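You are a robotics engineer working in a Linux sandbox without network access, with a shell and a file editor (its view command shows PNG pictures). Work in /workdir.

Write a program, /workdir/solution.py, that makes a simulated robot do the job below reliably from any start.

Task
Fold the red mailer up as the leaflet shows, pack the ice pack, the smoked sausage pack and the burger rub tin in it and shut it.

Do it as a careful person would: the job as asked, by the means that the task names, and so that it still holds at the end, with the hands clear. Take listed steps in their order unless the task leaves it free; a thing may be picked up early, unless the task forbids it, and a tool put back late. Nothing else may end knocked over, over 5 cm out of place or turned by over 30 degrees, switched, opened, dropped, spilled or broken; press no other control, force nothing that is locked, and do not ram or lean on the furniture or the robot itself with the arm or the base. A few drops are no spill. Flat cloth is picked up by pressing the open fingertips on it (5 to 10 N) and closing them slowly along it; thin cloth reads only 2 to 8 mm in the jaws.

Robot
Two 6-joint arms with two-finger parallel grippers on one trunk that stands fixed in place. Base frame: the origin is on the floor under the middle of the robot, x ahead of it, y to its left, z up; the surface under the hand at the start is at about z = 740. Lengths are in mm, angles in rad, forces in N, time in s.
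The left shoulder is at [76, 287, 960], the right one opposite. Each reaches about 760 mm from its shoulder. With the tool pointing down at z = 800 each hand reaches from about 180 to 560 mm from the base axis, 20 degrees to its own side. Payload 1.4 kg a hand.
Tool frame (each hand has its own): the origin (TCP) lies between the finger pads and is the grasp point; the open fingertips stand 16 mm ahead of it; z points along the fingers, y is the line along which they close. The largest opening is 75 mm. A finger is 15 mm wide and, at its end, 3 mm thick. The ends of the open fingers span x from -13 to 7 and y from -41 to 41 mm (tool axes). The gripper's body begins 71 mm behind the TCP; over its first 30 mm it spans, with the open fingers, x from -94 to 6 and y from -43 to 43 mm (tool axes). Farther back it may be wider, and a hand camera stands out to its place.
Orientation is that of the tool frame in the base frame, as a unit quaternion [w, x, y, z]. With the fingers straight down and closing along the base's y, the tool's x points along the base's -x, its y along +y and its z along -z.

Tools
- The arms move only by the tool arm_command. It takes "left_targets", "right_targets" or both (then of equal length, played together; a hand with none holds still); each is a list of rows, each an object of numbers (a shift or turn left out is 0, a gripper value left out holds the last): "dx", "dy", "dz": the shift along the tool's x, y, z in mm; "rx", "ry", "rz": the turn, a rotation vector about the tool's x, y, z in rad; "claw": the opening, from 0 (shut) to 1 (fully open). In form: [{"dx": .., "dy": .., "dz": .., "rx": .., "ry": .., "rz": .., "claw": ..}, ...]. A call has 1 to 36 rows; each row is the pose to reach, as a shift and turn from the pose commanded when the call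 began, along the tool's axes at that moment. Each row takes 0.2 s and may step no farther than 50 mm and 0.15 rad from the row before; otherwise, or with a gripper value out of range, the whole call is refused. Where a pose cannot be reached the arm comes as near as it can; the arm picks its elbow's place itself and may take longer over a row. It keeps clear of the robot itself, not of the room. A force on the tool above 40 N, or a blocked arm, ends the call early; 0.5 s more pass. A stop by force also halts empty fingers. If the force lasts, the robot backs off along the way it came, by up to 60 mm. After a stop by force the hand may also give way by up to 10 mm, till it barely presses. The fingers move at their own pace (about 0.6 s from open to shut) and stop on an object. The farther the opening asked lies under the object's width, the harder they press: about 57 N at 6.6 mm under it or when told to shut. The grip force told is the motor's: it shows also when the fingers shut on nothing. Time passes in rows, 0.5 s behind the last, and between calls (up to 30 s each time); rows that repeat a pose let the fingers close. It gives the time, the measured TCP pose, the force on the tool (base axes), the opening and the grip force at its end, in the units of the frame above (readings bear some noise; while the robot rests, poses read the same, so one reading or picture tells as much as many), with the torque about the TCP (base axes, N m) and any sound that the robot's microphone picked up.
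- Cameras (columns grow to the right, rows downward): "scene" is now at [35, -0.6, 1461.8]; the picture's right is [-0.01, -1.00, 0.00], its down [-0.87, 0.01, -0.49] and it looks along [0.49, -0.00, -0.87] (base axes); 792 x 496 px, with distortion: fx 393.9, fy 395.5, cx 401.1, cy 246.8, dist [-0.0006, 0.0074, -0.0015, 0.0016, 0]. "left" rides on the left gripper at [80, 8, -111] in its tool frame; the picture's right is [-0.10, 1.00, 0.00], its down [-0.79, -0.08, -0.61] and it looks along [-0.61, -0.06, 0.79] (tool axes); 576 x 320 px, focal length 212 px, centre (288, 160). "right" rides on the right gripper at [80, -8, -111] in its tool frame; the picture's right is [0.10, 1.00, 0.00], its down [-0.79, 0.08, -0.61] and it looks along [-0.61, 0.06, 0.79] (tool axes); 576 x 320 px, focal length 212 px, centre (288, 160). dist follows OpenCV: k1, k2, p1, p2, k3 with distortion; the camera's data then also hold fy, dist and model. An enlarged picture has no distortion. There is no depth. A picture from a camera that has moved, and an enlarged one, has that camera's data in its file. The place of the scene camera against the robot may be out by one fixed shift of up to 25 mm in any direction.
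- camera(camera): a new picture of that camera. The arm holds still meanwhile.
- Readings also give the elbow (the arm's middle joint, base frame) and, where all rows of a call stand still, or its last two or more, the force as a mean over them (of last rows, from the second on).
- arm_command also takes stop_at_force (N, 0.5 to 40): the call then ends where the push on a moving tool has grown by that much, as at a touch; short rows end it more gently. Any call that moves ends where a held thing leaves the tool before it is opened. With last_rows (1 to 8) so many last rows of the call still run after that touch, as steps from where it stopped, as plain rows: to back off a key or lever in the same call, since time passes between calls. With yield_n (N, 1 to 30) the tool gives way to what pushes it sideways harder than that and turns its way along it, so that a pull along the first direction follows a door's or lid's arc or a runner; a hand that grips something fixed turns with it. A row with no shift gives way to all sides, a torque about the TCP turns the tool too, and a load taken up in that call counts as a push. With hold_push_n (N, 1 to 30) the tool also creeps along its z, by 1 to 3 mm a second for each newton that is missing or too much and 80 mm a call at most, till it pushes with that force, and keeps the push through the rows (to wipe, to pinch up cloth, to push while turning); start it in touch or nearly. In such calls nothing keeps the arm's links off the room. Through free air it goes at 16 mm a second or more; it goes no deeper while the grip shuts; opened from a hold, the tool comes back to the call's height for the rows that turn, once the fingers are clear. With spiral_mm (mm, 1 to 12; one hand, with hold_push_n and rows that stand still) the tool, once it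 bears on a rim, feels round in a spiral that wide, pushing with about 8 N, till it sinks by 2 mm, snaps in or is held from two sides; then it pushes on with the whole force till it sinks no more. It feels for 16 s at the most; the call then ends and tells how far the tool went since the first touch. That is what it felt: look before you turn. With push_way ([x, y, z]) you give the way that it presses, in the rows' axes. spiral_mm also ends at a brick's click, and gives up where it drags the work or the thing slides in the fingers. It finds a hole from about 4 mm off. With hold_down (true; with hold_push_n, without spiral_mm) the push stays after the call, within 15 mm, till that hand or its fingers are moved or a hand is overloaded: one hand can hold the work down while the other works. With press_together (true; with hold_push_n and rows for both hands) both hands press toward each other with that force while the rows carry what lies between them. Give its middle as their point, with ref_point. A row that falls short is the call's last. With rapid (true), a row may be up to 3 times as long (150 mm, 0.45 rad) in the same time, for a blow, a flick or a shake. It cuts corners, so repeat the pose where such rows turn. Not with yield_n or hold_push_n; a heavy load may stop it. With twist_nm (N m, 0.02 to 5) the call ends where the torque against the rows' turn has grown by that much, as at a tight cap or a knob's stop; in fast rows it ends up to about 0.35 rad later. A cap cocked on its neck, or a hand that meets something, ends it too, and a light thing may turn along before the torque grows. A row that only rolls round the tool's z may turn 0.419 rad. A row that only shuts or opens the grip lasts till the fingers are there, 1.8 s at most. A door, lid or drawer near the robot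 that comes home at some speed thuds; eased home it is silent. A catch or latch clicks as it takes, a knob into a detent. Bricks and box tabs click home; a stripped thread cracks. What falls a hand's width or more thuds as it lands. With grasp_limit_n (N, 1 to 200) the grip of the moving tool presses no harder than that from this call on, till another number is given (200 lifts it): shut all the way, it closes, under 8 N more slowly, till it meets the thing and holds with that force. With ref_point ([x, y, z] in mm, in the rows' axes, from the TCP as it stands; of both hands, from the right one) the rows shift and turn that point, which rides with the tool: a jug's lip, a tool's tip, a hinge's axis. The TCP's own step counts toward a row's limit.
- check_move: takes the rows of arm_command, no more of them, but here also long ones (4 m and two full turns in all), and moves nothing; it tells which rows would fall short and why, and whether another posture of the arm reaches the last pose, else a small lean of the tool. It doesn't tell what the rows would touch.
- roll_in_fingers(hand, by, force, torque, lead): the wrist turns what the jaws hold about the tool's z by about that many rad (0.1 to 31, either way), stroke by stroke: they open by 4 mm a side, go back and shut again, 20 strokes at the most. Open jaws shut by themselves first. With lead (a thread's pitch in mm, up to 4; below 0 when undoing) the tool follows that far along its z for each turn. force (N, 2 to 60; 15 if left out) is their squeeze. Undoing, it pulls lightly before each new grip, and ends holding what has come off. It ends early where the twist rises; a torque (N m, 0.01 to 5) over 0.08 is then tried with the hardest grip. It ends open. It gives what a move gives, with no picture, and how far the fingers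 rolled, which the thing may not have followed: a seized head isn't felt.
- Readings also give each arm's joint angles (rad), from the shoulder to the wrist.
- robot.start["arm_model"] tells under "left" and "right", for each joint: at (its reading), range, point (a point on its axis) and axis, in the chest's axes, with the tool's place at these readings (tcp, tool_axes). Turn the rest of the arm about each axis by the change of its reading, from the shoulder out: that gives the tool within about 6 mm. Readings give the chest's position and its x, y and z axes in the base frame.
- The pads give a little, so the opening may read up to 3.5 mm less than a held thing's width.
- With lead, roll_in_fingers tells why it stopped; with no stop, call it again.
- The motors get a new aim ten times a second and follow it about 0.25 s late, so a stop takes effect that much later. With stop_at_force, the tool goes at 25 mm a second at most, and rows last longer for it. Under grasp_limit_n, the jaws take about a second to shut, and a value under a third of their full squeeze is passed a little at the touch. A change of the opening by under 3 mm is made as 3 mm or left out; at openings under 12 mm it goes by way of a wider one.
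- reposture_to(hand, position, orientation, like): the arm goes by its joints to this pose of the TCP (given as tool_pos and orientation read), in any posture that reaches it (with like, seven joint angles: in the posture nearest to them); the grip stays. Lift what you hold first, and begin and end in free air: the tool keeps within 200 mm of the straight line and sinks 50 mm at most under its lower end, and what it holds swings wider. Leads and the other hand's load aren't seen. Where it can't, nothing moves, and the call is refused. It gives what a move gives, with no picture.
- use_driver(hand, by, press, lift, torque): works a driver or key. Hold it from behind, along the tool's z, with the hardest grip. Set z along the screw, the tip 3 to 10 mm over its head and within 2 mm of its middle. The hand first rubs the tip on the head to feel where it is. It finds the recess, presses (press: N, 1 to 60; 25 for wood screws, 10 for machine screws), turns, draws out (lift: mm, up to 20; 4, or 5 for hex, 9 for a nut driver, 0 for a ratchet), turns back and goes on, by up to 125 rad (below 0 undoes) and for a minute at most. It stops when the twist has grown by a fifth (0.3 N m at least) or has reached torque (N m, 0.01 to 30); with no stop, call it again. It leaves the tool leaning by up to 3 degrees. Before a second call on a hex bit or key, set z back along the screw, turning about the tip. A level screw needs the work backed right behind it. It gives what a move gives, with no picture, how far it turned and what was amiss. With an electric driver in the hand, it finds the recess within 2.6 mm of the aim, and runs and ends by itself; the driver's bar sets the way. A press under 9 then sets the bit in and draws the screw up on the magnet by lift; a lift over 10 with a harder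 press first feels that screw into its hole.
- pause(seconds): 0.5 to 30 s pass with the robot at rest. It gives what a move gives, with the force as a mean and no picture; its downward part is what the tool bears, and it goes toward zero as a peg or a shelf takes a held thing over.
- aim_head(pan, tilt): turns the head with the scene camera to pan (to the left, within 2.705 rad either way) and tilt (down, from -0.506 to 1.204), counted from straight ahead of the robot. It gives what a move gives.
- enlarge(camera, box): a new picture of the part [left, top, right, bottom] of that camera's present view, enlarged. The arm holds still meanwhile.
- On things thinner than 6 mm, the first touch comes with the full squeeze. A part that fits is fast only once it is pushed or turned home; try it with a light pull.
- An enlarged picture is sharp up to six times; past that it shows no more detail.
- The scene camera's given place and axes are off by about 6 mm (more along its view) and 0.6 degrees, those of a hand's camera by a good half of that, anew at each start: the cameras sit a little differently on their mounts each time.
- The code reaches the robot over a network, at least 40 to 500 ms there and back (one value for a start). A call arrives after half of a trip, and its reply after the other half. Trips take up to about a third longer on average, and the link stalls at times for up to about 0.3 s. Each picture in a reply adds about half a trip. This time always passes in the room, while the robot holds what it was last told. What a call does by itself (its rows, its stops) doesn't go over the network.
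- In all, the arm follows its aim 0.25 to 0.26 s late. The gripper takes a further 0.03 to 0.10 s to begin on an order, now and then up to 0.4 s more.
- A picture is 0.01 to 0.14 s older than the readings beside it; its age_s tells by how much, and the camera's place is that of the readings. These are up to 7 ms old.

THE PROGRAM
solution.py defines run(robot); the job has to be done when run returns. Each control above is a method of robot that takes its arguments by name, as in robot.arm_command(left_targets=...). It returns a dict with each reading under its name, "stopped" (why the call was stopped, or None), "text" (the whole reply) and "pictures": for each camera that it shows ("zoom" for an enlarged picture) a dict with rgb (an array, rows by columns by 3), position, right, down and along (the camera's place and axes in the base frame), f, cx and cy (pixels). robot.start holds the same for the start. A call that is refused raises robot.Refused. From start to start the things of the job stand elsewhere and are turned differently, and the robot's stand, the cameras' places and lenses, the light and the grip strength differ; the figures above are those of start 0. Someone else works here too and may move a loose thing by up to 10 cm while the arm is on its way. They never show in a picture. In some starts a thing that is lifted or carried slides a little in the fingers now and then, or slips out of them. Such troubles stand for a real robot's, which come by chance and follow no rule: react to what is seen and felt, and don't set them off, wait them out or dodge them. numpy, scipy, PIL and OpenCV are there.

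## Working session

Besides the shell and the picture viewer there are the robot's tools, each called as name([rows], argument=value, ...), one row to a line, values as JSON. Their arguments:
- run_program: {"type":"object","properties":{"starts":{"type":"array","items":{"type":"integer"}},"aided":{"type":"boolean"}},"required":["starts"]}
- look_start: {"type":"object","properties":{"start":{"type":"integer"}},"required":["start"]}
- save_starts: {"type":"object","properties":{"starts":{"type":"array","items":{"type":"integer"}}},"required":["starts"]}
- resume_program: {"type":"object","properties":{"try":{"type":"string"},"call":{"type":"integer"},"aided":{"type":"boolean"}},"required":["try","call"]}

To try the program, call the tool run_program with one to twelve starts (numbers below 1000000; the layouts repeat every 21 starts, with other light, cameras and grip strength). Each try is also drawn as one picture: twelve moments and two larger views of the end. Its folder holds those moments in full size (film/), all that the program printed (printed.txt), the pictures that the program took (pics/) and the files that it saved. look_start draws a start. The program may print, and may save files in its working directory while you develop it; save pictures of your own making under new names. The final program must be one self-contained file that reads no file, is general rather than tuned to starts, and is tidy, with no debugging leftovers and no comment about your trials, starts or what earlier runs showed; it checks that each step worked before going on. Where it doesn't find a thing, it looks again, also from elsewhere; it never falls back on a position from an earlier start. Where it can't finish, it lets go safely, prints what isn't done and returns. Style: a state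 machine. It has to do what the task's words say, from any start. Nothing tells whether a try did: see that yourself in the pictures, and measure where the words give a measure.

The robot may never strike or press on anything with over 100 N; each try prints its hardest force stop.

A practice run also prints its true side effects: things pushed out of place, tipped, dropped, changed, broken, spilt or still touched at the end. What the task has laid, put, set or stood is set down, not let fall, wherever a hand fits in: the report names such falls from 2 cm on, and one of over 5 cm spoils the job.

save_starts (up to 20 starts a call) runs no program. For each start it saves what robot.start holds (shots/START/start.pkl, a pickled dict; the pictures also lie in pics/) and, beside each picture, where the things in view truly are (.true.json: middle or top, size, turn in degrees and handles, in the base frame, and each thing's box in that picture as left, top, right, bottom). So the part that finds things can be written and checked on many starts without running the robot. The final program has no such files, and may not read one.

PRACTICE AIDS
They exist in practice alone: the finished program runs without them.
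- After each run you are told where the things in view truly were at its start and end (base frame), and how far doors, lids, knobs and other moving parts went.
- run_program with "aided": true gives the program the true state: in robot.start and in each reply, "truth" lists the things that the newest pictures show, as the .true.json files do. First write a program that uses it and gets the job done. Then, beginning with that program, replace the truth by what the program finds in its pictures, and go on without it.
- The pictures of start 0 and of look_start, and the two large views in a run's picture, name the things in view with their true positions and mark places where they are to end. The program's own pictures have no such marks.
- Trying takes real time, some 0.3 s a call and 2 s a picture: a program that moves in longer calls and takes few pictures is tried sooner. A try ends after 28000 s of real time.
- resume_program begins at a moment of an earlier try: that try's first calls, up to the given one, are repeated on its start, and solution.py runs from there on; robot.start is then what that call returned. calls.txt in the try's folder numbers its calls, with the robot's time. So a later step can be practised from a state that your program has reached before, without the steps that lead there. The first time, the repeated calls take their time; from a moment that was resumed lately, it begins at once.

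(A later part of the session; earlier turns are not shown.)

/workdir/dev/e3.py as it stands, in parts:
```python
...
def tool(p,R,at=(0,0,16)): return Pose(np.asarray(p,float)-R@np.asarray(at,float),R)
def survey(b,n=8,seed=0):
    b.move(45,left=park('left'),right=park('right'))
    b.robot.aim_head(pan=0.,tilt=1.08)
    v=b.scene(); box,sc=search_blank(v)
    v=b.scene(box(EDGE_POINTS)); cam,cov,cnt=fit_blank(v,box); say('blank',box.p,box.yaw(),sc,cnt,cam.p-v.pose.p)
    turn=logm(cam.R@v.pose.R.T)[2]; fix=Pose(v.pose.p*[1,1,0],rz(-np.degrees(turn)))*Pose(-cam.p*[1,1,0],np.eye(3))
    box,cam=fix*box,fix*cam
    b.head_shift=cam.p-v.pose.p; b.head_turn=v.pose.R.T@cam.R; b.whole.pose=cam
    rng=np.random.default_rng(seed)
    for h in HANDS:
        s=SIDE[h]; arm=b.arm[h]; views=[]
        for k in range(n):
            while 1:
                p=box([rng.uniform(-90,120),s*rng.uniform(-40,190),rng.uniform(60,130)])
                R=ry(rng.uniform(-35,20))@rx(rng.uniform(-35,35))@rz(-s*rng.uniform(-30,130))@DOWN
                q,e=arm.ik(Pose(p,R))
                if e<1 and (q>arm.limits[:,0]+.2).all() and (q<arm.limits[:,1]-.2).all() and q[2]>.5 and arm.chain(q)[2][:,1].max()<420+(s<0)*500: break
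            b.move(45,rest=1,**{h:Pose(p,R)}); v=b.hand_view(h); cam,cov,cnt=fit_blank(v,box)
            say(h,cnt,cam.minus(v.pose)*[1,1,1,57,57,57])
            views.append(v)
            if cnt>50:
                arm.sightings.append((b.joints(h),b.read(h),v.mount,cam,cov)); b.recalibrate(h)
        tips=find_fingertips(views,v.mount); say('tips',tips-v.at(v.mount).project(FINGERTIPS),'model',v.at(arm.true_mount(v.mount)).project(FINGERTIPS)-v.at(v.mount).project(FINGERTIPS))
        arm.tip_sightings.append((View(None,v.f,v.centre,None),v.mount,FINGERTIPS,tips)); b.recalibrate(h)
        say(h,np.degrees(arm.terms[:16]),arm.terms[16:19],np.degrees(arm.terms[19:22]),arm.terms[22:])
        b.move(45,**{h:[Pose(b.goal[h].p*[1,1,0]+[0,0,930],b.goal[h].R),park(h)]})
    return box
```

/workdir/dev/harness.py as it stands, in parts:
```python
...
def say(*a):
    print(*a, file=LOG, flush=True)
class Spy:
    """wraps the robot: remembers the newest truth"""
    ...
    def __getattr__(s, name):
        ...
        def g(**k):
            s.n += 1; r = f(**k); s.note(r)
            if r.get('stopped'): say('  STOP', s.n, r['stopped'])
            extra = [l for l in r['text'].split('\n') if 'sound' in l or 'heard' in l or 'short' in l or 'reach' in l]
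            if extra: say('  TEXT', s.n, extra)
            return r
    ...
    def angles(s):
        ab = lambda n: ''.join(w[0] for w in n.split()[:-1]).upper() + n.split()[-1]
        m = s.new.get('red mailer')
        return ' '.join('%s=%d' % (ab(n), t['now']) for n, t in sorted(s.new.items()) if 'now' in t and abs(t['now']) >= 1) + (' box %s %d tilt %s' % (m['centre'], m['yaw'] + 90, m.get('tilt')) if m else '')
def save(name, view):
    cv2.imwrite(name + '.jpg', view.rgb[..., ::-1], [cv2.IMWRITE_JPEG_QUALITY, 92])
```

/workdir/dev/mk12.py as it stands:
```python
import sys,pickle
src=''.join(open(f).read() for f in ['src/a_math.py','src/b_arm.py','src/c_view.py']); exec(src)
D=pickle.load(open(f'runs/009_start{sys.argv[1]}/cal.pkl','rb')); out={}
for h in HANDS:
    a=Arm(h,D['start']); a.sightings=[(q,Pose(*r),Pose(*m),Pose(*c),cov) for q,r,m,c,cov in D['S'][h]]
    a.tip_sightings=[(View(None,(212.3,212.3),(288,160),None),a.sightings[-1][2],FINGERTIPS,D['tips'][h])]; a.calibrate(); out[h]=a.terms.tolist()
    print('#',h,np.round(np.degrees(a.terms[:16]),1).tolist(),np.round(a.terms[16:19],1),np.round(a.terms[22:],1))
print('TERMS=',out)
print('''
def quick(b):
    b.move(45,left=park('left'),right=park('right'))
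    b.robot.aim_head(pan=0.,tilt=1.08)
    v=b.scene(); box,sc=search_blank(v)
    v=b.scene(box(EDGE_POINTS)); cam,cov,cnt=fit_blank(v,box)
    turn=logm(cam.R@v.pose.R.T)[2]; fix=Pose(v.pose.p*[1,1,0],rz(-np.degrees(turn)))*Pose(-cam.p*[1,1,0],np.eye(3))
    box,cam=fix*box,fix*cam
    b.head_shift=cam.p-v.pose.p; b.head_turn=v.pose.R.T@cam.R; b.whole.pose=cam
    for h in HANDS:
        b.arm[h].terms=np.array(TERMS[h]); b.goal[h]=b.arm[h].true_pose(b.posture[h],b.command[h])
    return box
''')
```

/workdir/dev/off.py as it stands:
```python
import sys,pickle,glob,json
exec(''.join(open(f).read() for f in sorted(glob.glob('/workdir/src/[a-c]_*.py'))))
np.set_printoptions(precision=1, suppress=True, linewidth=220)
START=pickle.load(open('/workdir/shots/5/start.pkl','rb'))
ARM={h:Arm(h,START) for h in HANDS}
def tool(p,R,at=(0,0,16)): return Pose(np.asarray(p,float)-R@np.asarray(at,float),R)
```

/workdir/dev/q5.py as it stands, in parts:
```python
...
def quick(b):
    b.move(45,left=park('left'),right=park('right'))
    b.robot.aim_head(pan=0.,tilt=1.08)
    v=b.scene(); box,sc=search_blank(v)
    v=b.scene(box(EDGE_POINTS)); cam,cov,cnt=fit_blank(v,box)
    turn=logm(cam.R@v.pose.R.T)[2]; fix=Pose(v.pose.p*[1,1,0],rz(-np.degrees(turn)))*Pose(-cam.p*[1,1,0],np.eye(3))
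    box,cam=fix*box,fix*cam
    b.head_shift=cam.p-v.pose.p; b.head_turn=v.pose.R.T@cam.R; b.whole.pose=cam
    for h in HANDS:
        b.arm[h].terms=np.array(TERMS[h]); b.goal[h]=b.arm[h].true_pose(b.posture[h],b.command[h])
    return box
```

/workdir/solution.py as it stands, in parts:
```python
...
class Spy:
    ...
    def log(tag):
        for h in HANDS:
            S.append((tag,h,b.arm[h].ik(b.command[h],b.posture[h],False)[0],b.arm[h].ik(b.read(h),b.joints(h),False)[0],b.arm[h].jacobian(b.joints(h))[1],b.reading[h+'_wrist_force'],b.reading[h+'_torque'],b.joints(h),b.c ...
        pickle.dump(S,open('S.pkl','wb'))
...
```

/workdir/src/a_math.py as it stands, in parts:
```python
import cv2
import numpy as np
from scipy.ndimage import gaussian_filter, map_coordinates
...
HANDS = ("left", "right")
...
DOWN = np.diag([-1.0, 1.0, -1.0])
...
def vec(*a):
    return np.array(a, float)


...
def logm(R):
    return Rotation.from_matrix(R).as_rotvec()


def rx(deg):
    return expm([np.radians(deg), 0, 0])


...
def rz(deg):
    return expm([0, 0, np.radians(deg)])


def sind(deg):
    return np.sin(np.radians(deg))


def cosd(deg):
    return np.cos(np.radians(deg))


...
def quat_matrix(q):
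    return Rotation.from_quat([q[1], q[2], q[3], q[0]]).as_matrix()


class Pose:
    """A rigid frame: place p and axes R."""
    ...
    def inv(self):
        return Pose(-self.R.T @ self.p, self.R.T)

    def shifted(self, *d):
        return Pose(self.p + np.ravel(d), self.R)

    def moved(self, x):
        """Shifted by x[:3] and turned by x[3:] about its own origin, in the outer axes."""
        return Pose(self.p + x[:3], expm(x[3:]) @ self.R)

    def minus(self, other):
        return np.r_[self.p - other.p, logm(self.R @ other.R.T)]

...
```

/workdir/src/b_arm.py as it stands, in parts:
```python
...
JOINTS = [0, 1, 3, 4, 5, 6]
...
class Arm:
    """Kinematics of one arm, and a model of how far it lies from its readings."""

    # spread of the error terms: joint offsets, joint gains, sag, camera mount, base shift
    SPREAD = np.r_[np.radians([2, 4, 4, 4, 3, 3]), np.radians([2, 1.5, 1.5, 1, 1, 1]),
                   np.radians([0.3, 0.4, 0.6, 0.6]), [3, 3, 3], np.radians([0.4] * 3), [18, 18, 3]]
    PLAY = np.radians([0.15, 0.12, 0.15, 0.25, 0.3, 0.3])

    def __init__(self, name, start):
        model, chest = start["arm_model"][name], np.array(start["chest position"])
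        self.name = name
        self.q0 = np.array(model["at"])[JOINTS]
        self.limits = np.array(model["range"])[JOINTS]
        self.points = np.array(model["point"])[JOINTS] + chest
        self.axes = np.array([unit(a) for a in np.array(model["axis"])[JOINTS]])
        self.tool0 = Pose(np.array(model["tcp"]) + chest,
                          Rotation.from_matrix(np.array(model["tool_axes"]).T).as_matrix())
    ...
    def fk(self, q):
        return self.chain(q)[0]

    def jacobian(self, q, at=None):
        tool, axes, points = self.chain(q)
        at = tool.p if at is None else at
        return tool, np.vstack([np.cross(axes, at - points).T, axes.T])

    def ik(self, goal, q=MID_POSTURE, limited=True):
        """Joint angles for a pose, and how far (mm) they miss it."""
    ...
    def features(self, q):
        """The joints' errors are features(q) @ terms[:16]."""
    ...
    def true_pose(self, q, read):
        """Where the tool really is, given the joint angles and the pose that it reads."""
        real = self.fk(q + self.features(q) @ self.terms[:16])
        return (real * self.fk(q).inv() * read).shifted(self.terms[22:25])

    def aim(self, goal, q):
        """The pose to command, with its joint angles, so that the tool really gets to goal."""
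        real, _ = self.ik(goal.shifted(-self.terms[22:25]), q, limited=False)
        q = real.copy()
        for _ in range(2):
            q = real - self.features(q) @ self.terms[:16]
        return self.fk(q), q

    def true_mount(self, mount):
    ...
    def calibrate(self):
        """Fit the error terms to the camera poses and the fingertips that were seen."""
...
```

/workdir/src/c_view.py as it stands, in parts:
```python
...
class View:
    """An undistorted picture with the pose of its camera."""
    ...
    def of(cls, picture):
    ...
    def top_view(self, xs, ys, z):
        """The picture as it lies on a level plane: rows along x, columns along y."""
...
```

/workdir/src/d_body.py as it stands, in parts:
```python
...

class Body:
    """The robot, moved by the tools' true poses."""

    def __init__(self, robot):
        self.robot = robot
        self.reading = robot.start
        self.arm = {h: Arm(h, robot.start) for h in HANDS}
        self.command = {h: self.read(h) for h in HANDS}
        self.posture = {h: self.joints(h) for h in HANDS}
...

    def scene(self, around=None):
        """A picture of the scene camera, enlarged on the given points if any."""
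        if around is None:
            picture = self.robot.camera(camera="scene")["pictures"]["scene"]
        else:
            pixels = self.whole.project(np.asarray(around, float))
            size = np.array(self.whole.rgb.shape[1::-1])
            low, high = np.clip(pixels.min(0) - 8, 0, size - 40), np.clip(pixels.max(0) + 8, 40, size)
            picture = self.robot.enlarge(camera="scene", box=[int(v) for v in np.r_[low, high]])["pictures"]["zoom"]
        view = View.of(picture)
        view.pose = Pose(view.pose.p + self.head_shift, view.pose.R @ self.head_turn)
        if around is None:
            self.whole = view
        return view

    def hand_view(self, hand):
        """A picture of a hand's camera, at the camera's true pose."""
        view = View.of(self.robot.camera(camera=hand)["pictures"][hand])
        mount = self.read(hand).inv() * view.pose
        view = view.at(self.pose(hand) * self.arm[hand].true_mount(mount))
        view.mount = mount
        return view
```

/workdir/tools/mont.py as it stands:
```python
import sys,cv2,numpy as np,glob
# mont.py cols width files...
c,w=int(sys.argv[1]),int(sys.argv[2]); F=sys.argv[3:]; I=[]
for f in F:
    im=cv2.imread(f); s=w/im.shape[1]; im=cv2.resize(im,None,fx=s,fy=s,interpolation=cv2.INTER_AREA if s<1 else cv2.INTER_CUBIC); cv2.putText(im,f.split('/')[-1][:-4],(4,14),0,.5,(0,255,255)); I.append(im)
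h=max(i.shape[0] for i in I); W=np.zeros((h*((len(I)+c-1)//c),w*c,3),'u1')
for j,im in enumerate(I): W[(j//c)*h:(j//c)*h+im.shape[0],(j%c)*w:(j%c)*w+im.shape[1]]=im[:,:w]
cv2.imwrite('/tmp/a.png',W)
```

```bash
cd /workdir; python3 - <<'E'
s=open('src/b_arm.py').read()
s=s.replace('''    PLAY = np.radians([0.15, 0.12, 0.15, 0.25, 0.3, 0.3])
''','''    PLAY = np.radians([0.15, 0.12, 0.15, 0.25, 0.3, 0.3])
    STIFFNESS = vec(80, 80, 80, 10, 10, 10) * 1000      # N mm for each rad
''')
s=s.replace('''    def aim(self, goal, q):
        """The pose to command, with its joint angles, so that the tool really gets to goal."""
        real, _ = self.ik(goal.shifted(-self.terms[22:25]), q, limited=False)
        q = real.copy()
        for _ in range(2):
            q = real - self.features(q) @ self.terms[:16]
        return self.fk(q), q
''','''    def aim(self, goal, q, wrench):
        """The pose to command, with its joint angles, so that the tool gets to goal and pushes with wrench."""
        real, _ = self.ik(goal.shifted(-self.terms[22:25]), q, limited=False)
        q = real.copy()
        for _ in range(2):
            q = real - self.features(q) @ self.terms[:16]
        q += wrench @ self.jacobian(real)[1] / self.STIFFNESS
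        return self.fk(q), q
''')
open('src/b_arm.py','w').write(s)
s=open('src/d_body.py').read()
a=s.index('class Body:'); e=s.index('    def scene(')
s=s[:a]+'''class OutOfReach(Exception):
    pass


class Goal:
    """A pose of the tool, its opening in mm, and the force with which its point `at` pushes there."""

    def __init__(self, pose, width=None, force=(0, 0, 0), at=(0, 0, 0)):
        self.pose, self.width = pose, width
        self.wrench = np.r_[force, np.cross(pose.R @ at, force)].astype(float)


class Body:
    """The robot, moved by the tools' true poses."""

    def __init__(self, robot):
        self.robot = robot
        self.reading = robot.start
        self.arm = {h: Arm(h, robot.start) for h in HANDS}
        self.command = {h: self.read(h) for h in HANDS}
        self.posture = {h: self.joints(h) for h in HANDS}
        self.goal = {h: Goal(self.pose(h), self.width(h)) for h in HANDS}
        self.head_turn, self.head_shift = np.eye(3), np.zeros(3)

    def read(self, hand):
        return Pose(self.reading[hand + "_tool_pos"], quat_matrix(self.reading[hand + "_orientation"]))

    def joints(self, hand):
        return np.array(self.reading[hand + "_joint angles"])[JOINTS]

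    def pose(self, hand):
        return self.arm[hand].true_pose(self.joints(hand), self.read(hand))

    def width(self, hand):
        return self.reading[hand + "_grip_width"]

    def recalibrate(self, hand):
        arm = self.arm[hand]
        arm.calibrate()
        self.goal[hand].pose = arm.true_pose(self.posture[hand], self.command[hand])

    def move(self, step=30.0, rest=0, **paths):
        """Lead the hands through their goals (or poses), together, by at most step mm a row."""
        options = {k: paths.pop(k) for k in list(paths) if k not in HANDS}
        paths = {h: p if isinstance(p, list) else [p] for h, p in paths.items()}
        rows, now, q = {h: [] for h in paths}, dict(self.goal), dict(self.posture)
        for leg in range(max(map(len, paths.values()))):
            ends = {h: p[min(leg, len(p) - 1)] for h, p in paths.items()}
            ends = {h: copy(e) if isinstance(e, Goal) else Goal(e) for h, e in ends.items()}
            ways = {h: ends[h].pose.minus(now[h].pose) for h in paths}
            count = max(max(np.linalg.norm(w[:3]) / step, np.linalg.norm(w[3:]) / min(0.12, step / 100),
                            np.linalg.norm(ends[h].wrench[:3] - now[h].wrench[:3]) / 2.5) for h, w in ways.items())
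            count = max(1, int(np.ceil(count)))
            for h, end in ends.items():
                if end.width is None:
                    end.width = now[h].width
                for t in np.arange(1, count + 1) / count:
                    between = Goal(now[h].pose.moved(ways[h] * t), now[h].width + (end.width - now[h].width) * t)
                    between.wrench = now[h].wrench + (end.wrench - now[h].wrench) * t
                    aim, q[h] = self.arm[h].aim(between.pose, q[h], between.wrench)
                    rows[h].append((aim, q[h], between))
                now[h] = end
        rows = {h: r + r[-1:] * rest for h, r in rows.items()}
        total = len(next(iter(rows.values())))
        return all(self.send({h: r[first:first + 36] for h, r in rows.items()}, options) for first in range(0, total, 36))

    def send(self, rows, options):
        targets = {}
        for h, poses in rows.items():
            targets[h + "_targets"] = []
            for pose, _, goal in poses:
                local = self.command[h].inv() * pose
                row = dict(zip(("dx", "dy", "dz", "rx", "ry", "rz"), map(float, np.r_[local.p, logm(local.R)])))
                targets[h + "_targets"].append(dict(row, claw=float(np.clip(goal.width / 75, 0, 1))))
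        verdict = self.robot.check_move(**targets)["text"]
        if "short" in verdict:
            raise OutOfReach(verdict)
        self.reading = self.robot.arm_command(**targets, **options)
        short = self.reading["stopped"] or "out of reach" in self.reading["text"]
        for h, poses in rows.items():
            self.command[h], self.posture[h], self.goal[h] = poses[-1]
            if short:
                self.command[h], self.posture[h] = self.read(h), self.joints(h)
                self.goal[h] = Goal(self.pose(h), self.goal[h].width)
        return not short

    def settle(self, **goals):
        """Take out what the joints' friction leaves between the free hands and their goals."""
        for _ in range(3):
            misses = {h: g.minus(self.pose(h)) for h, g in goals.items()}
            misses = {h: m for h, m in misses.items() if np.linalg.norm(m[:3]) > 1.5}
            if not misses:
                return
            self.move(**{h: self.goal[h].pose.shifted(np.clip(0.7 * m[:3], -6, 6)) for h, m in misses.items()})

'''+s[e:]
open('src/d_body.py','w').write(s)
s=open('src/a_math.py').read()
s=s.replace('import cv2\n','from copy import copy\n\nimport cv2\n',1); open('src/a_math.py','w').write(s)
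for f in ('dev/q0.py','dev/q5.py','dev/q12.py','dev/mk12.py'):
    s=open(f).read().replace('b.goal[h]=b.arm','b.goal[h].pose=b.arm'); open(f,'w').write(s)
s=open('dev/e3.py').read().replace('Pose(b.goal[h].p*[1,1,0]+[0,0,930],b.goal[h].R)','Pose(b.goal[h].pose.p*[1,1,0]+[0,0,930],b.goal[h].pose.R)'); open('dev/e3.py','w').write(s)
s=open('dev/harness.py').read().replace("or 'short' in l or 'reach' in l]","or 'of reach' in l]"); open('dev/harness.py','w').write(s)
E
cat > dev/x.py <<'E'

class X:
    def __init__(s,robot):
        s.r=Spy(robot); s.b=Body(s.r); s.box=quick(s.b)
    def T(s,p,R,at=(0,0,16),w=None,F=(0,0,0)): return Goal(s.box*tool(p,R,at),w,s.box.R@np.array(F,float),at)
    def tip(s,h,at): return s.box.inv()(s.b.pose(h)(at))
    def rep(s,tag,h='left',at=(0,0,16),pic='same'):
        b=s.b; box=s.box
        if pic=='scene': save('%03d_%s'%(s.r.n,tag),b.scene(box([[-150,-260,0],[-150,260,0],[200,260,0],[200,-260,0]])))
        elif pic: save('%03d_%s'%(s.r.n,tag),b.hand_view(h if pic=='same' else pic))
        say(s.r.n,'t',s.r.clock,tag,'tip',s.tip(h,at),'goal',box.inv()(b.goal[h].pose(at)),'F',box.R.T@b.reading[h+'_wrist_force'],'w',b.width(h),'|',s.r.angles() if pic else '')
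def run(robot):
    try: main(X(robot))
    except Exception: say(traceback.format_exc()[-700:])
E
cat > dev/e7.py <<'E'

def main(x):
    b,T,rep=x.b,x.T,x.rep
    Rh=rx(25)@rz(90)@DOWN; ah=(6,0,16)
    b.move(40,right=[T([-70,-50,80],Rh,ah,75),T([-70,-50,12],Rh,ah)])
    b.move(10,rest=2,right=[T([-70,-50,2],Rh,ah),T([-70,-50,2],Rh,ah,F=(0,0,-15))]); rep('hold','right',ah,None)
    at=(0,37.5,16)
    R=rx(-25)@DOWN
    for u,v0,L,steps in ((-95,105,62.2,(8,16,30,45,60,75)),(0,108,141,(3,8,15,25,40,55))):
        P=lambda a,r,z=0,f=0,d=0: T([u,v0+r*cosd(a),r*sind(a)+z],R,at,75,(0,-f*cosd(a),-f*sind(a)-d))
        b.move(40,left=[P(0,L+5,z=80),P(0,L+5,z=10)])
        b.move(5,rest=1,left=[P(0,L+5,z=1),P(0,L+5,z=1,d=6)]); rep('touch',at=at,pic=None); z=x.tip('left',at)[2]
        b.move(5,rest=2,left=[P(0,L+5,z=z,d=1.5),P(0,L,z=z,d=1.5,f=5)]); rep('push',at=at)
        for a in steps:
            b.move(4,left=P(a,L,z=z,f=4,d=-0.5)); rep('a%d'%a,at=at)
        b.move(10,left=[P(a,L),P(a-10,L+35)]); rep('rel',at=at)
        x.r.pause(seconds=10); rep('wait',at=at)
        if u==0: break
        b.move(40,left=P(0,150,z=100),right=T([-70,-50,40],Rh,ah))
        b.move(40,right=T([0,-50,12],Rh,ah))
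        b.move(10,rest=2,right=[T([0,-50,2],Rh,ah),T([0,-50,2],Rh,ah,F=(0,0,-15))])
E
cat > tools/mk.sh <<'E'
#!/bin/bash
cd /workdir; cat src/[a-d]_*.py dev/harness.py dev/e3.py dev/x.py "$@" > solution.py; python3 -m py_compile solution.py
E
cat > tools/last.sh <<'E'
#!/bin/bash
cd /workdir; d=$(ls -d runs/* | tail -1); cat $d/log.txt; python3 tools/mont.py ${1:-4} ${2:-440} $d/[0-9]*.jpg
E
chmod +x tools/*.sh; tools/mk.sh dev/q5.py dev/e7.py
```

```text
(no output)
```

run_program(starts=[5], aided=true)

```text
start 5: the program ran to its end; ended at 99 s after 75 calls; force stops 0; side effects: order box is still touched; picture: runs/019_start5/film.png
truly, at the start (base frame, mm): red mailer middle [392.0, 21.0, 741.0], turned -81.0 degrees; ice pack middle [523.0, -243.0, 749.0], turned 84.0 degrees; red mailer inside top [396.0, 22.0, 743.0], turned -81.0 degrees; smoked sausage pack middle [309.0, 390.0, 749.0], turned 0.0 degrees; burger rub tin middle [394.0, -354.0, 749.0], turned -58.0 degrees; red mailer right front ear middle [317.0, -128.0, 741.0], turned to -0.0 degrees (shut 90.0, open 0.0); red mailer right wall top middle [422.0, -156.0, 741.0], turned to 0.0 degrees (shut 90.0, open 0.0); red mailer right inner wall middle [428.0, -192.0, 741.0], turned to 0.0 degrees (shut 90.0, open 0.0); red mailer right outer wall middle [416.0, -119.0, 741.0], turned to 0.0 degrees (shut 90.0, open 0.0); red mailer left front ear middle [272.0, 138.0, 741.0], turned to -0.0 degrees (shut 90.0, open 0.0); red mailer left outer wall middle [369.0, 162.0, 741.0], turned to 0.0 degrees (shut 90.0, open 0.0); red mailer left wall top middle [363.0, 199.0, 741.0], turned to 0.0 degrees (shut 90.0, open 0.0); red mailer right back ear middle [513.0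, -96.0, 741.0], turned to 0.0 degrees (shut 90.0, open 0.0); red mailer front wall middle [293.0, 5.0, 741.0], turned to 0.0 degrees (shut 90.0, open 0.0); red mailer left inner wall middle [357.0, 235.0, 741.0], turned to 0.0 degrees (shut 90.0, open 0.0); red mailer left back ear middle [468.0, 171.0, 741.0], turned to 0.0 degrees (shut 90.0, open 0.0)
truly, at the end (base frame, mm): red mailer middle [391.0, 20.0, 741.0], turned -80.0 degrees; ice pack middle [523.0, -243.0, 749.0], turned 84.0 degrees; red mailer inside top [395.0, 21.0, 743.0], turned -80.0 degrees; smoked sausage pack middle [309.0, 390.0, 749.0], turned 0.0 degrees; burger rub tin middle [394.0, -354.0, 749.0], turned -58.0 degrees; red mailer right outer wall middle [415.0, -121.0, 741.0], turned to 0.0 degrees (shut 90.0, open 0.0); red mailer front wall middle [292.0, 3.0, 742.0], turned to 0.0 degrees (shut 90.0, open 0.0); red mailer back wall middle [490.0, 37.0, 741.0], turned to 0.0 degrees (shut 90.0, open 0.0); red mailer right wall top middle [421.0, -157.0, 741.0], turned to -0.0 degrees (shut 90.0, open 0.0); red mailer right front ear middle [316.0, -130.0, 742.0], turned to 0.0 degrees (shut 90.0, open 0.0); red mailer right back ear middle [511.0, -97.0, 742.0], turned to 0.0 degrees (shut 90.0, open 0.0); red mailer left inner wall middle [355.0, 234.0, 743.0], turned to 1.1 degrees (shut 90.0, open 0.0); red mailer left wall top middle [361.0, 197.0, 742.0], turned to 0.9 degrees (shut 90.0, open 0.0); red mailer left outer wall middle [367.0, 160.0, 741.0], turned to -0.0 degrees (shut 90.0, open 0.0); red mailer right inner wall middle [427.0, -194.0, 741.0], turned to -0.0 degrees (shut 90.0, open 0.0); red mailer left back ear middle [466.0, 169.0, 742.0], turned to 0.0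 degrees (shut 90.0, open 0.0)
truly, parts that move: red mailer right front ear turns from 90 (shut) to 0 (open) degrees: -0 at the start, -0 to -0 on the way, 0 at the end; red mailer right wall top turns from 90 (shut) to 0 (open) degrees: 0 at the start, 0 to 0 on the way, -0 at the end; red mailer right inner wall turns from 90 (shut) to 0 (open) degrees: 0 at the start, 0 to 0 on the way, -0 at the end; red mailer right outer wall turns from 90 (shut) to 0 (open) degrees: 0 at the start, 0 to 0 on the way, 0 at the end; red mailer left front ear turns from 90 (shut) to 0 (open) degrees: -0 at the start, -0 to 0.6 on the way, 0.4 at the end; red mailer left outer wall turns from 90 (shut) to 0 (open) degrees: 0 at the start, 0 to 1.6 on the way, -0 at the end; red mailer left wall top turns from 90 (shut) to 0 (open) degrees: 0 at the start, 0 to 0.9 on the way, 0.9 at the end; red mailer right back ear turns from 90 (shut) to 0 (open) degrees: 0 at the start, 0 to 0 on the way, 0 at the end
```

```bash
cd /workdir; tools/last.sh 5 360
```

```text
9 t 12.8 hold tip [-74.1 -55.4   2. ] goal [-70. -50.   2.] F [-1.3 -0.5 15.9] w 74.9 | 
13 t 18.9 touch tip [-93.4 174.4   0.6] goal [-95.  172.2   1. ] F [ 0.9 -0.6  5.2] w 74.9 | 
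16 t 21.4 push tip [-94.3 164.3   2.7] goal [-95.  167.2   0.6] F [-2.   5.3  1.4] w 75.0 |  box [392.0, 21.0, 741.0] 10 tilt 0
19 t 23.7 a8 tip [-86.5 152.6  13.3] goal [-95.  166.6   9.3] F [ 1.7 -0.9 -2.1] w 75.0 |  box [392.0, 21.0, 741.0] 10 tilt 0
22 t 26.0 a16 tip [-89.5 150.5  19.4] goal [-95.  164.8  17.8] F [ 0.6  0.7 -3.4] w 75.0 |  box [392.0, 21.0, 741.0] 10 tilt 0
25 t 28.5 a30 tip [-90.7 145.7  34.4] goal [-95.  158.9  31.7] F [-0.7  1.9 -1.4] w 75.0 |  box [392.0, 21.0, 741.0] 10 tilt 0
28 t 31.4 a45 tip [-92.4 141.   44.1] goal [-95.  149.   44.6] F [ 0.6  0.4 -1.3] w 75.0 |  box [392.0, 21.0, 741.0] 10 tilt 0
31 t 34.2 a60 tip [-93.2 132.5  52. ] goal [-95.  136.1  54.5] F [-1.7  1.6 -1.7] w 75.0 |  box [392.0, 21.0, 741.0] 10 tilt 0
34 t 36.9 a75 tip [-94.8 120.6  56.9] goal [-95.  121.1  60.7] F [-1.3  0.5 -0.3] w 75.0 |  box [393.0, 21.0, 741.0] 10 tilt 0
37 t 39.9 rel tip [-96.6 146.7  85.9] goal [-95.  146.1  88.1] F [ 0.5 -1.1 -1.3] w 75.0 |  box [393.0, 21.0, 741.0] 10 tilt 0
39 t 51.2 wait tip [-96.6 146.7  85.9] goal [-95.  146.1  88.1] F [ 0.5 -1.1 -1.3] w 75.0 |  box [393.0, 21.0, 741.0] 10 tilt 0
49 t 63.6 touch tip [  1.3 254.2   0.8] goal [  0. 254.   1.] F [ 3.6 -0.3  6.1] w 74.7 | 
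52 t 66.0 push tip [ -0.5 244.3   1.5] goal [  0.  249.    0.8] F [1.8 5.8 0.3] w 75.0 |  box [391.0, 20.0, 741.0] 10 tilt 0
55 t 68.2 a3 tip [ -0.3 244.5   6.6] goal [  0.  248.8   8.2] F [ 0.1  2.8 -0.9] w 75.0 | LOwall=1 box [391.0, 20.0, 741.0] 10 tilt 0
58 t 70.8 a8 tip [ -1.8 234.4  20.5] goal [  0.  247.6  20.4] F [-0.3 -0.7 -1.2] w 75.0 | LIwall=1 box [391.0, 20.0, 741.0] 10 tilt 0
61 t 73.6 a15 tip [ -1.  231.3  36.7] goal [  0.  244.2  37.3] F [ 2.7 -0.4 -0.7] w 75.0 | LIwall=1 box [391.0, 20.0, 741.0] 10 tilt 0
64 t 76.7 a25 tip [ -1.9 223.9  59.3] goal [  0.  235.8  60.4] F [ 1.   0.3 -0.4] w 75.0 | LIwall=1 box [391.0, 20.0, 741.0] 10 tilt 0
67 t 80.5 a40 tip [ -0.3 204.5  88.8] goal [  0.  216.   91.4] F [-0.3  0.1 -1.3] w 75.0 | LIwall=1 box [391.0, 20.0, 741.0] 10 tilt 0
70 t 84.2 a55 tip [ -1.5 181.2 110.1] goal [  0.  188.9 116.3] F [ 0.9  0.4 -0.3] w 75.0 | LIwall=1 box [391.0, 20.0, 741.0] 10 tilt 0
73 t 87.4 rel tip [ -0.  234.3 121.7] goal [  0.  232.5 124.5] F [-1.7 -0.1 -1.7] w 75.0 | LIwall=1 box [391.0, 20.0, 741.0] 10 tilt 0
75 t 98.8 wait tip [ -0.  234.3 121.7] goal [  0.  232.5 124.5] F [-1.7 -0.1 -1.7] w 75.0 | LIwall=1 box [391.0, 20.0, 741.0] 10 tilt 0
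```

```bash
cd /workdir; cat > dev/e7.py <<'E'

def main(x):
    b,T,rep=x.b,x.T,x.rep
    Rh=rx(25)@rz(90)@DOWN; ah=(6,0,16)
    b.move(40,right=[T([-60,-50,80],Rh,ah,75),T([-60,-50,12],Rh,ah)])
    b.move(10,rest=2,right=[T([-60,-50,2],Rh,ah),T([-60,-50,2],Rh,ah,F=(0,0,-15))]); rep('hold','right',ah,None)
    at=(0,37.5,16); u,v0,L=-95,105,62.2
    for tilt,f,d,step in ((8,2,1.5,12),(8,3.5,2.5,12),(3,2.5,2,12),(16,2.5,2,12),(8,2.5,2,30),(30,2.5,2,12),(50,3,2,12)):
        R=rx(-tilt)@DOWN
        P=lambda a,r,z=0,f=0,d=0: T([u,v0+r*cosd(a),r*sind(a)+z],R,at,75,(0,-f*cosd(a),-f*sind(a)-d))
        b.move(30,left=[P(0,L+5,z=40),P(0,L+3,z=8)])
        b.move(5,rest=1,left=[P(0,L+3,z=1),P(0,L+3,z=1,d=5)]); rep('touch',at=at,pic=None); z=x.tip('left',at)[2]
        b.move(5,rest=2,left=[P(0,L+3,z=z,d=d),P(0,L,z=z,d=d,f=f)]); rep('push',at=at,pic=None)
        b.move(step,left=[P(a,L,z=z,f=f) for a in ((10,20,30) if step<20 else (25,))]); rep('t%d_f%.1f_s%d'%(tilt,f,step),at=at)
        if x.r.T['left front ear']['now']>2:
            b.move(10,left=[P(30,L),P(20,L+25)]); rep('rel',at=at)
            b.move(20,left=[P(0,L+25,z=70),P(0,L-20,z=70),P(0,L-10,z=2,d=3),P(0,L-10,z=30)]); rep('flat',at=at)
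E
tools/mk.sh dev/q5.py dev/e7.py
```

```text
(no output)
```

run_program(starts=[5], aided=true)

```text
start 5: the program ran to its end; ended at 104 s after 96 calls; force stops 0; side effects: order box is still touched; order box front is still touched; picture: runs/020_start5/film.png
truly, at the start (base frame, mm): red mailer middle [392.0, 21.0, 741.0], turned -81.0 degrees; ice pack middle [523.0, -243.0, 749.0], turned 84.0 degrees; red mailer inside top [396.0, 22.0, 743.0], turned -81.0 degrees; smoked sausage pack middle [309.0, 390.0, 749.0], turned 0.0 degrees; burger rub tin middle [394.0, -354.0, 749.0], turned -58.0 degrees; red mailer right front ear middle [317.0, -128.0, 741.0], turned to -0.0 degrees (shut 90.0, open 0.0); red mailer right wall top middle [422.0, -156.0, 741.0], turned to 0.0 degrees (shut 90.0, open 0.0); red mailer right inner wall middle [428.0, -192.0, 741.0], turned to 0.0 degrees (shut 90.0, open 0.0); red mailer right outer wall middle [416.0, -119.0, 741.0], turned to 0.0 degrees (shut 90.0, open 0.0); red mailer left front ear middle [272.0, 138.0, 741.0], turned to -0.0 degrees (shut 90.0, open 0.0); red mailer left outer wall middle [369.0, 162.0, 741.0], turned to 0.0 degrees (shut 90.0, open 0.0); red mailer left wall top middle [363.0, 199.0, 741.0], turned to 0.0 degrees (shut 90.0, open 0.0); red mailer right back ear middle [513.0, -96.0, 741.0], turned to 0.0 degrees (shut 90.0, open 0.0); red mailer front wall middle [293.0, 5.0, 741.0], turned to 0.0 degrees (shut 90.0, open 0.0); red mailer left inner wall middle [357.0, 235.0, 741.0], turned to 0.0 degrees (shut 90.0, open 0.0); red mailer left back ear middle [468.0, 171.0, 741.0], turned to 0.0 degrees (shut 90.0, open 0.0)
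truly, at the end (base frame, mm): red mailer middle [393.0, 21.0, 741.0], turned -80.0 degrees; ice pack middle [523.0, -243.0, 749.0], turned 84.0 degrees; red mailer inside top [397.0, 22.0, 743.0], turned -80.0 degrees; smoked sausage pack middle [309.0, 390.0, 749.0], turned 0.0 degrees; burger rub tin middle [394.0, -354.0, 749.0], turned -58.0 degrees; red mailer left front ear middle [273.0, 138.0, 746.0], turned to 9.1 degrees (shut 90.0, open 0.0); red mailer front wall middle [294.0, 5.0, 741.0], turned to 0.0 degrees (shut 90.0, open 0.0); red mailer right front ear middle [317.0, -128.0, 742.0], turned to 0.0 degrees (shut 90.0, open 0.0); red mailer right outer wall middle [416.0, -119.0, 741.0], turned to 0.0 degrees (shut 90.0, open 0.0); red mailer left outer wall middle [369.0, 162.0, 741.0], turned to -0.0 degrees (shut 90.0, open 0.0); red mailer left wall top middle [363.0, 199.0, 742.0], turned to -0.0 degrees (shut 90.0, open 0.0); red mailer left inner wall middle [357.0, 235.0, 742.0], turned to 0.0 degrees (shut 90.0, open 0.0); red mailer right wall top middle [423.0, -156.0, 742.0], turned to -0.0 degrees (shut 90.0, open 0.0); red mailer right inner wall middle [429.0, -192.0, 742.0], turned to -0.0 degrees (shut 90.0, open 0.0); red mailer back wall middle [492.0, 38.0, 741.0], turned to -0.0 degrees (shut 90.0, open 0.0); red mailer right back ear middle [513.0, -95.0, 742.0], turned to 0.0 degrees (shut 90.0, open 0.0)
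truly, parts that move: red mailer right front ear turns from 90 (shut) to 0 (open) degrees: -0 at the start, -0 to -0 on the way, 0 at the end; red mailer right wall top turns from 90 (shut) to 0 (open) degrees: 0 at the start, 0 to 0 on the way, -0 at the end; red mailer right inner wall turns from 90 (shut) to 0 (open) degrees: 0 at the start, 0 to 0 on the way, -0 at the end; red mailer right outer wall turns from 90 (shut) to 0 (open) degrees: 0 at the start, 0 to 0 on the way, 0 at the end; red mailer left front ear turns from 90 (shut) to 0 (open) degrees: -0 at the start, -0 to 34.9 on the way, 9.1 at the end; red mailer left outer wall turns from 90 (shut) to 0 (open) degrees: 0 at the start, 0 to 0 on the way, -0 at the end; red mailer left wall top turns from 90 (shut) to 0 (open) degrees: 0 at the start, 0 to 0 on the way, -0 at the end; red mailer right back ear turns from 90 (shut) to 0 (open) degrees: 0 at the start, 0 to 0 on the way, 0 at the end
```

```bash
cd /workdir; tools/last.sh 5 360
```

```text
9 t 12.9 hold tip [-64.2 -55.1   1.9] goal [-60. -50.   2.] F [-3.2 -1.8 15.9] w 74.7 | 
13 t 19.5 touch tip [-93.8 172.   -0.3] goal [-95.  170.2   1. ] F [ 0.  -0.4  4.7] w 74.9 | 
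15 t 21.8 push tip [-94.1 165.1   1. ] goal [-95.  167.2  -0.3] F [-1.7  2.3  2.1] w 75.0 | 
18 t 23.6 t8_f2.0_s12 tip [-90.4 151.8  29.6] goal [-95.  158.9  30.8] F [ 3.9 -1.3 -2.4] w 75.0 |  box [392.0, 21.0, 741.0] 9 tilt 0
22 t 28.1 touch tip [-94.9 170.   -0.1] goal [-95.  170.2   1. ] F [0.2 0.1 4.4] w 75.0 | 
24 t 30.3 push tip [-95.1 164.1   0.3] goal [-95.  167.2  -0.1] F [-0.2  3.   2.1] w 75.0 | 
27 t 32.2 t8_f3.5_s12 tip [-95.2 158.7  27.2] goal [-95.  158.9  31. ] F [ 2.6  1.2 -2.5] w 75.0 | LFear=25 box [392.0, 21.0, 741.0] 10 tilt 0
30 t 34.9 rel tip [-95.2 185.   29. ] goal [-95.  186.9  29.8] F [ 0.4 -2.1  0. ] w 75.0 | LFear=7 box [392.0, 21.0, 741.0] 10 tilt 0
33 t 39.0 flat tip [-95.5 157.2  29.7] goal [-95.  157.2  30. ] F [-0.2 -0.3 -2. ] w 75.0 | LFear=6 box [393.0, 21.0, 741.0] 10 tilt 0
37 t 43.5 touch tip [-94.5 169.4  -0.5] goal [-95.  170.2   1. ] F [0.5 0.6 4. ] w 75.0 | 
39 t 45.8 push tip [-96.1 164.1   0.1] goal [-95.  167.2  -0.5] F [-0.1  1.4 -0.1] w 75.0 | 
42 t 47.6 t3_f2.5_s12 tip [-95.7 155.7  27.6] goal [-95.  158.9  30.6] F [ 0.7  2.2 -1.7] w 75.0 | LFear=31 box [393.0, 21.0, 741.0] 10 tilt 0
45 t 50.1 rel tip [-95.5 185.9  29.6] goal [-95.  186.9  29.8] F [-0.1 -1.3  0. ] w 75.0 | LFear=12 box [393.0, 21.0, 741.0] 10 tilt 0
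48 t 54.2 flat tip [-97.7 159.1  28.4] goal [-95.  157.2  30. ] F [ 0.9 -1.  -2.1] w 75.0 | LFear=9 box [393.0, 21.0, 741.0] 10 tilt 0
52 t 58.9 touch tip [-95.3 171.8   0.1] goal [-95.  170.2   1. ] F [-0.5 -0.7  4.6] w 74.9 | 
54 t 61.2 push tip [-94.1 161.8   1.4] goal [-95.  167.2   0.1] F [-0.6  2.8  0.5] w 75.0 | 
57 t 63.0 t16_f2.5_s12 tip [-94.  152.6  28.8] goal [-95.  158.9  31.2] F [-1.5  0.7 -2.8] w 75.0 | LFear=34 box [393.0, 21.0, 741.0] 10 tilt 0
60 t 65.6 rel tip [-94.1 186.7  28.7] goal [-95.  186.9  29.8] F [ 1.1 -0.6 -1.5] w 75.0 | LFear=14 box [393.0, 21.0, 741.0] 10 tilt 0
63 t 70.0 flat tip [-95.8 158.   29. ] goal [-95.  157.2  30. ] F [-3.5  1.  -0.3] w 75.0 | LFear=11 box [393.0, 21.0, 741.0] 10 tilt 0
67 t 74.8 touch tip [-93.4 170.7  -0.5] goal [-95.  170.2   1. ] F [ 1.1 -0.4  7.1] w 74.9 | 
69 t 77.0 push tip [-94.8 168.5  -0. ] goal [-95.  167.2  -0.5] F [0.9 4.3 2.2] w 75.0 | 
72 t 78.4 t8_f2.5_s30 tip [-92.3 157.2  22.7] goal [-95.  161.4  25.8] F [ 1.2  0.3 -1.4] w 75.0 | LFear=27 box [393.0, 21.0, 741.0] 10 tilt 0
75 t 81.0 rel tip [-95.4 186.6  28.6] goal [-95.  186.9  29.8] F [ 0.5 -2.4 -3.1] w 75.0 | LFear=14 box [393.0, 21.0, 741.0] 10 tilt 0
78 t 85.1 flat tip [-95.9 157.8  28.2] goal [-95.  157.2  30. ] F [-0.4 -0.3 -2.4] w 75.0 | LFear=11 box [393.0, 21.0, 741.0] 10 tilt 0
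82 t 90.2 touch tip [-93.3 172.1   0.8] goal [-95.  170.2   1. ] F [ 0.5 -0.4  5.1] w 74.9 | 
84 t 92.5 push tip [-94.5 161.1   2.7] goal [-95.  167.2   0.8] F [-1.  -0.1  0.7] w 75.0 | 
87 t 94.3 t30_f2.5_s12 tip [-95.2 155.4  30.6] goal [-95.  158.9  31.9] F [ 0.2  0.9 -1.5] w 75.0 | LFear=31 box [393.0, 21.0, 741.0] 10 tilt 0
90 t 96.8 rel tip [-95.1 187.2  29.4] goal [-95.  186.9  29.8] F [ 1.4 -1.3 -0.5] w 75.0 | LFear=14 box [393.0, 21.0, 741.0] 10 tilt 0
93 t 100.9 flat tip [-94.6 158.4  28.8] goal [-95.  157.2  30. ] F [ 2.2 -1.  -2.2] w 75.0 | LFear=9 box [393.0, 21.0, 741.0] 10 tilt 0
rn all(self.send({h: r[first:first + 36] for h, r in rows.items()}, options) for first in range(0, total, 36))
  File "solution.py", line 437, in <genexpr>
    return all(self.send({h: r[first:first + 36] for h, r in rows.items()}, options) for first in range(0, total, 36))
               ~~~~~~~~~^^^^^^^^^^^^^^^^^^^^^^^^^^^^^^^^^^^^^^^^^^^^^^^^^^^^^^^^^^^^
  File "solution.py", line 449, in send
    raise OutOfReach(verdict)
<run_path>.OutOfReach: left hand would fall short: row 2, 3, 4, 5 (row 2: the arm would meet the robot's body; short by 4.0 mm and 0.0 rad; no clear posture reaches the last pose from here; it does with the tool turned by [-0.209, 0.07, -0.122] rad about the base axes)
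```

```bash
cd /workdir
python3 - <<'E'
import json,glob
for s in range(20):
    T={}
    for f in glob.glob(f'shots/{s}/**/*.true.json',recursive=True):
        d=json.load(open(f)); d=d if isinstance(d,list) else d.get('things',d)
        for t in d: T[t['name']]=t
    if s==0: print([k for k in T]); print(T['red mailer']); print([v for k,v in T.items() if 'leaf' in k or 'table' in k or 'top' == k])
    f=lambda n: '(%4d,%4d,%4d)'%(T[n]['centre'][0],T[n]['centre'][1],T[n]['yaw']+(90 if n=='red mailer' else 0)) if n in T else '-'
    print(s,f('red mailer'),'ice',f('ice pack'),'saus',f('smoked sausage pack'),'tin',f('burger rub tin'),[ (k,T[k]['centre']) for k in T if 'mailer' not in k and k not in('ice pack','smoked sausage pack','burger rub tin')])
E
```

```text
['red mailer', 'ice pack', 'red mailer inside', 'smoked sausage pack', 'burger rub tin', 'red mailer right front ear', 'red mailer front wall', 'red mailer left front ear', 'red mailer right outer wall', 'red mailer left outer wall', 'red mailer right wall top', 'red mailer right inner wall', 'red mailer left wall top', 'red mailer left inner wall', 'red mailer back wall', 'red mailer left back ear']
{'name': 'red mailer', 'centre': [389.0, 79.0, 741.0], 'size': [216.0, 133.0, 3.0], 'yaw': -76.0, 'tilt': 0, 'foot_top_z': [740.0, 743.0], 'box': [215, 87, 332, 166]}
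[]
0 ( 389,  79,  14) ice ( 465,-324,-169) saus ( 499, 406, -25) tin ( 360,-222, 131) []
1 ( 455, -21, -52) ice ( 525,-356, 113) saus ( 434, 336,-175) tin ( 376,-396, -42) []
2 ( 369,  -1,   0) ice ( 520,-239,  18) saus ( 484, 511, -82) tin ( 242,-207, -26) []
3 ( 285,-121,  17) ice ( 461,-546,  50) saus ( 372, 247, 142) tin ( 575,-335, 138) []
4 ( 381,   6,  21) ice ( 626,-225, 151) saus ( 299, 380, 117) tin ( 391,-455,-142) []
5 ( 392,  21,   9) ice ( 523,-243,  84) saus ( 309, 390,   0) tin ( 394,-354, -58) []
6 ( 393,  57,  -3) ice ( 406,-319, 164) saus ( 303, 396,  46) tin ( 539,-229,  97) []
7 ( 395,  51,   4) ice ( 435,-265, 174) saus ( 345, 481, 136) tin ( 295,-374, 124) []
8 ( 308,   8,   8) ice ( 498,-438, 142) saus ( 370, 338, 155) tin ( 463,-264,-174) []
9 ( 401, -52,  12) ice ( 543,-312,  66) saus ( 549, 313,   5) tin ( 308,-454, 105) []
10 ( 329, -82,   1) ice ( 650,-300, 130) saus ( 461, 356, 138) tin ( 326,-415, -67) []
11 ( 384,  -2,  12) ice ( 530,-354,-103) saus ( 536, 336, -41) tin ( 406,-364, 103) []
12 ( 326,  10,  -4) ice ( 519,-287,  68) saus ( 313, 383, 164) tin ( 344,-421, 120) []
13 ( 410, -80,   8) ice ( 637,-331, -68) saus ( 450, 380, -35) tin ( 344,-413, -50) []
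14 ( 314,-102,  -5) ice ( 457,-376,  85) saus ( 297, 343,  31) tin ( 332,-420, 142) []
15 ( 414,  20,  25) ice ( 499,-280, 100) saus ( 534, 371, 101) tin ( 370,-284, -78) []
16 ( 414,  54,  -3) ice ( 555,-271,  11) saus ( 272, 424,-116) tin ( 403,-375, 122) []
17 ( 350,-140, -18) ice ( 585,-406,  16) saus ( 311, 207,-109) tin ( 420,-456,-143) []
18 ( 384,  -9, -83) ice ( 459,-394,  22) saus ( 357, 254, -47) tin ( 296,-414, 127) []
19 ( 401,  78,   2) ice ( 600,-135,-133) saus ( 529, 506, -21) tin ( 353,-263,-138) []
```

```bash
cd /workdir; cat > /tmp/t.py <<'E'
exec(open('/workdir/dev/off.py').read())
I=[]
for s in range(20):
    S=pickle.load(open(f'/workdir/shots/{s}/start.pkl','rb')); v=View.of(S['pictures']['scene'])
    t=v.top_view(np.arange(950,50,-3.6),np.arange(650,-650,-3.6),740).copy()
    P=lambda x,y:(int((650-y)/3.6),int((950-x)/3.6))
    for x in (200,400,600,800): cv2.line(t,P(x,650),P(x,-650),(255,255,0),1)
    cv2.line(t,P(50,0),P(950,0),(255,255,0),1)
    cv2.putText(t,str(s),(4,18),0,.6,(0,255,255),2); I.append(t)
cv2.imwrite('/tmp/a.png',np.vstack([np.hstack(I[i:i+5]) for i in range(0,20,5)])[...,::-1])
E
python3 /tmp/t.py
```

```text
(no output)
```

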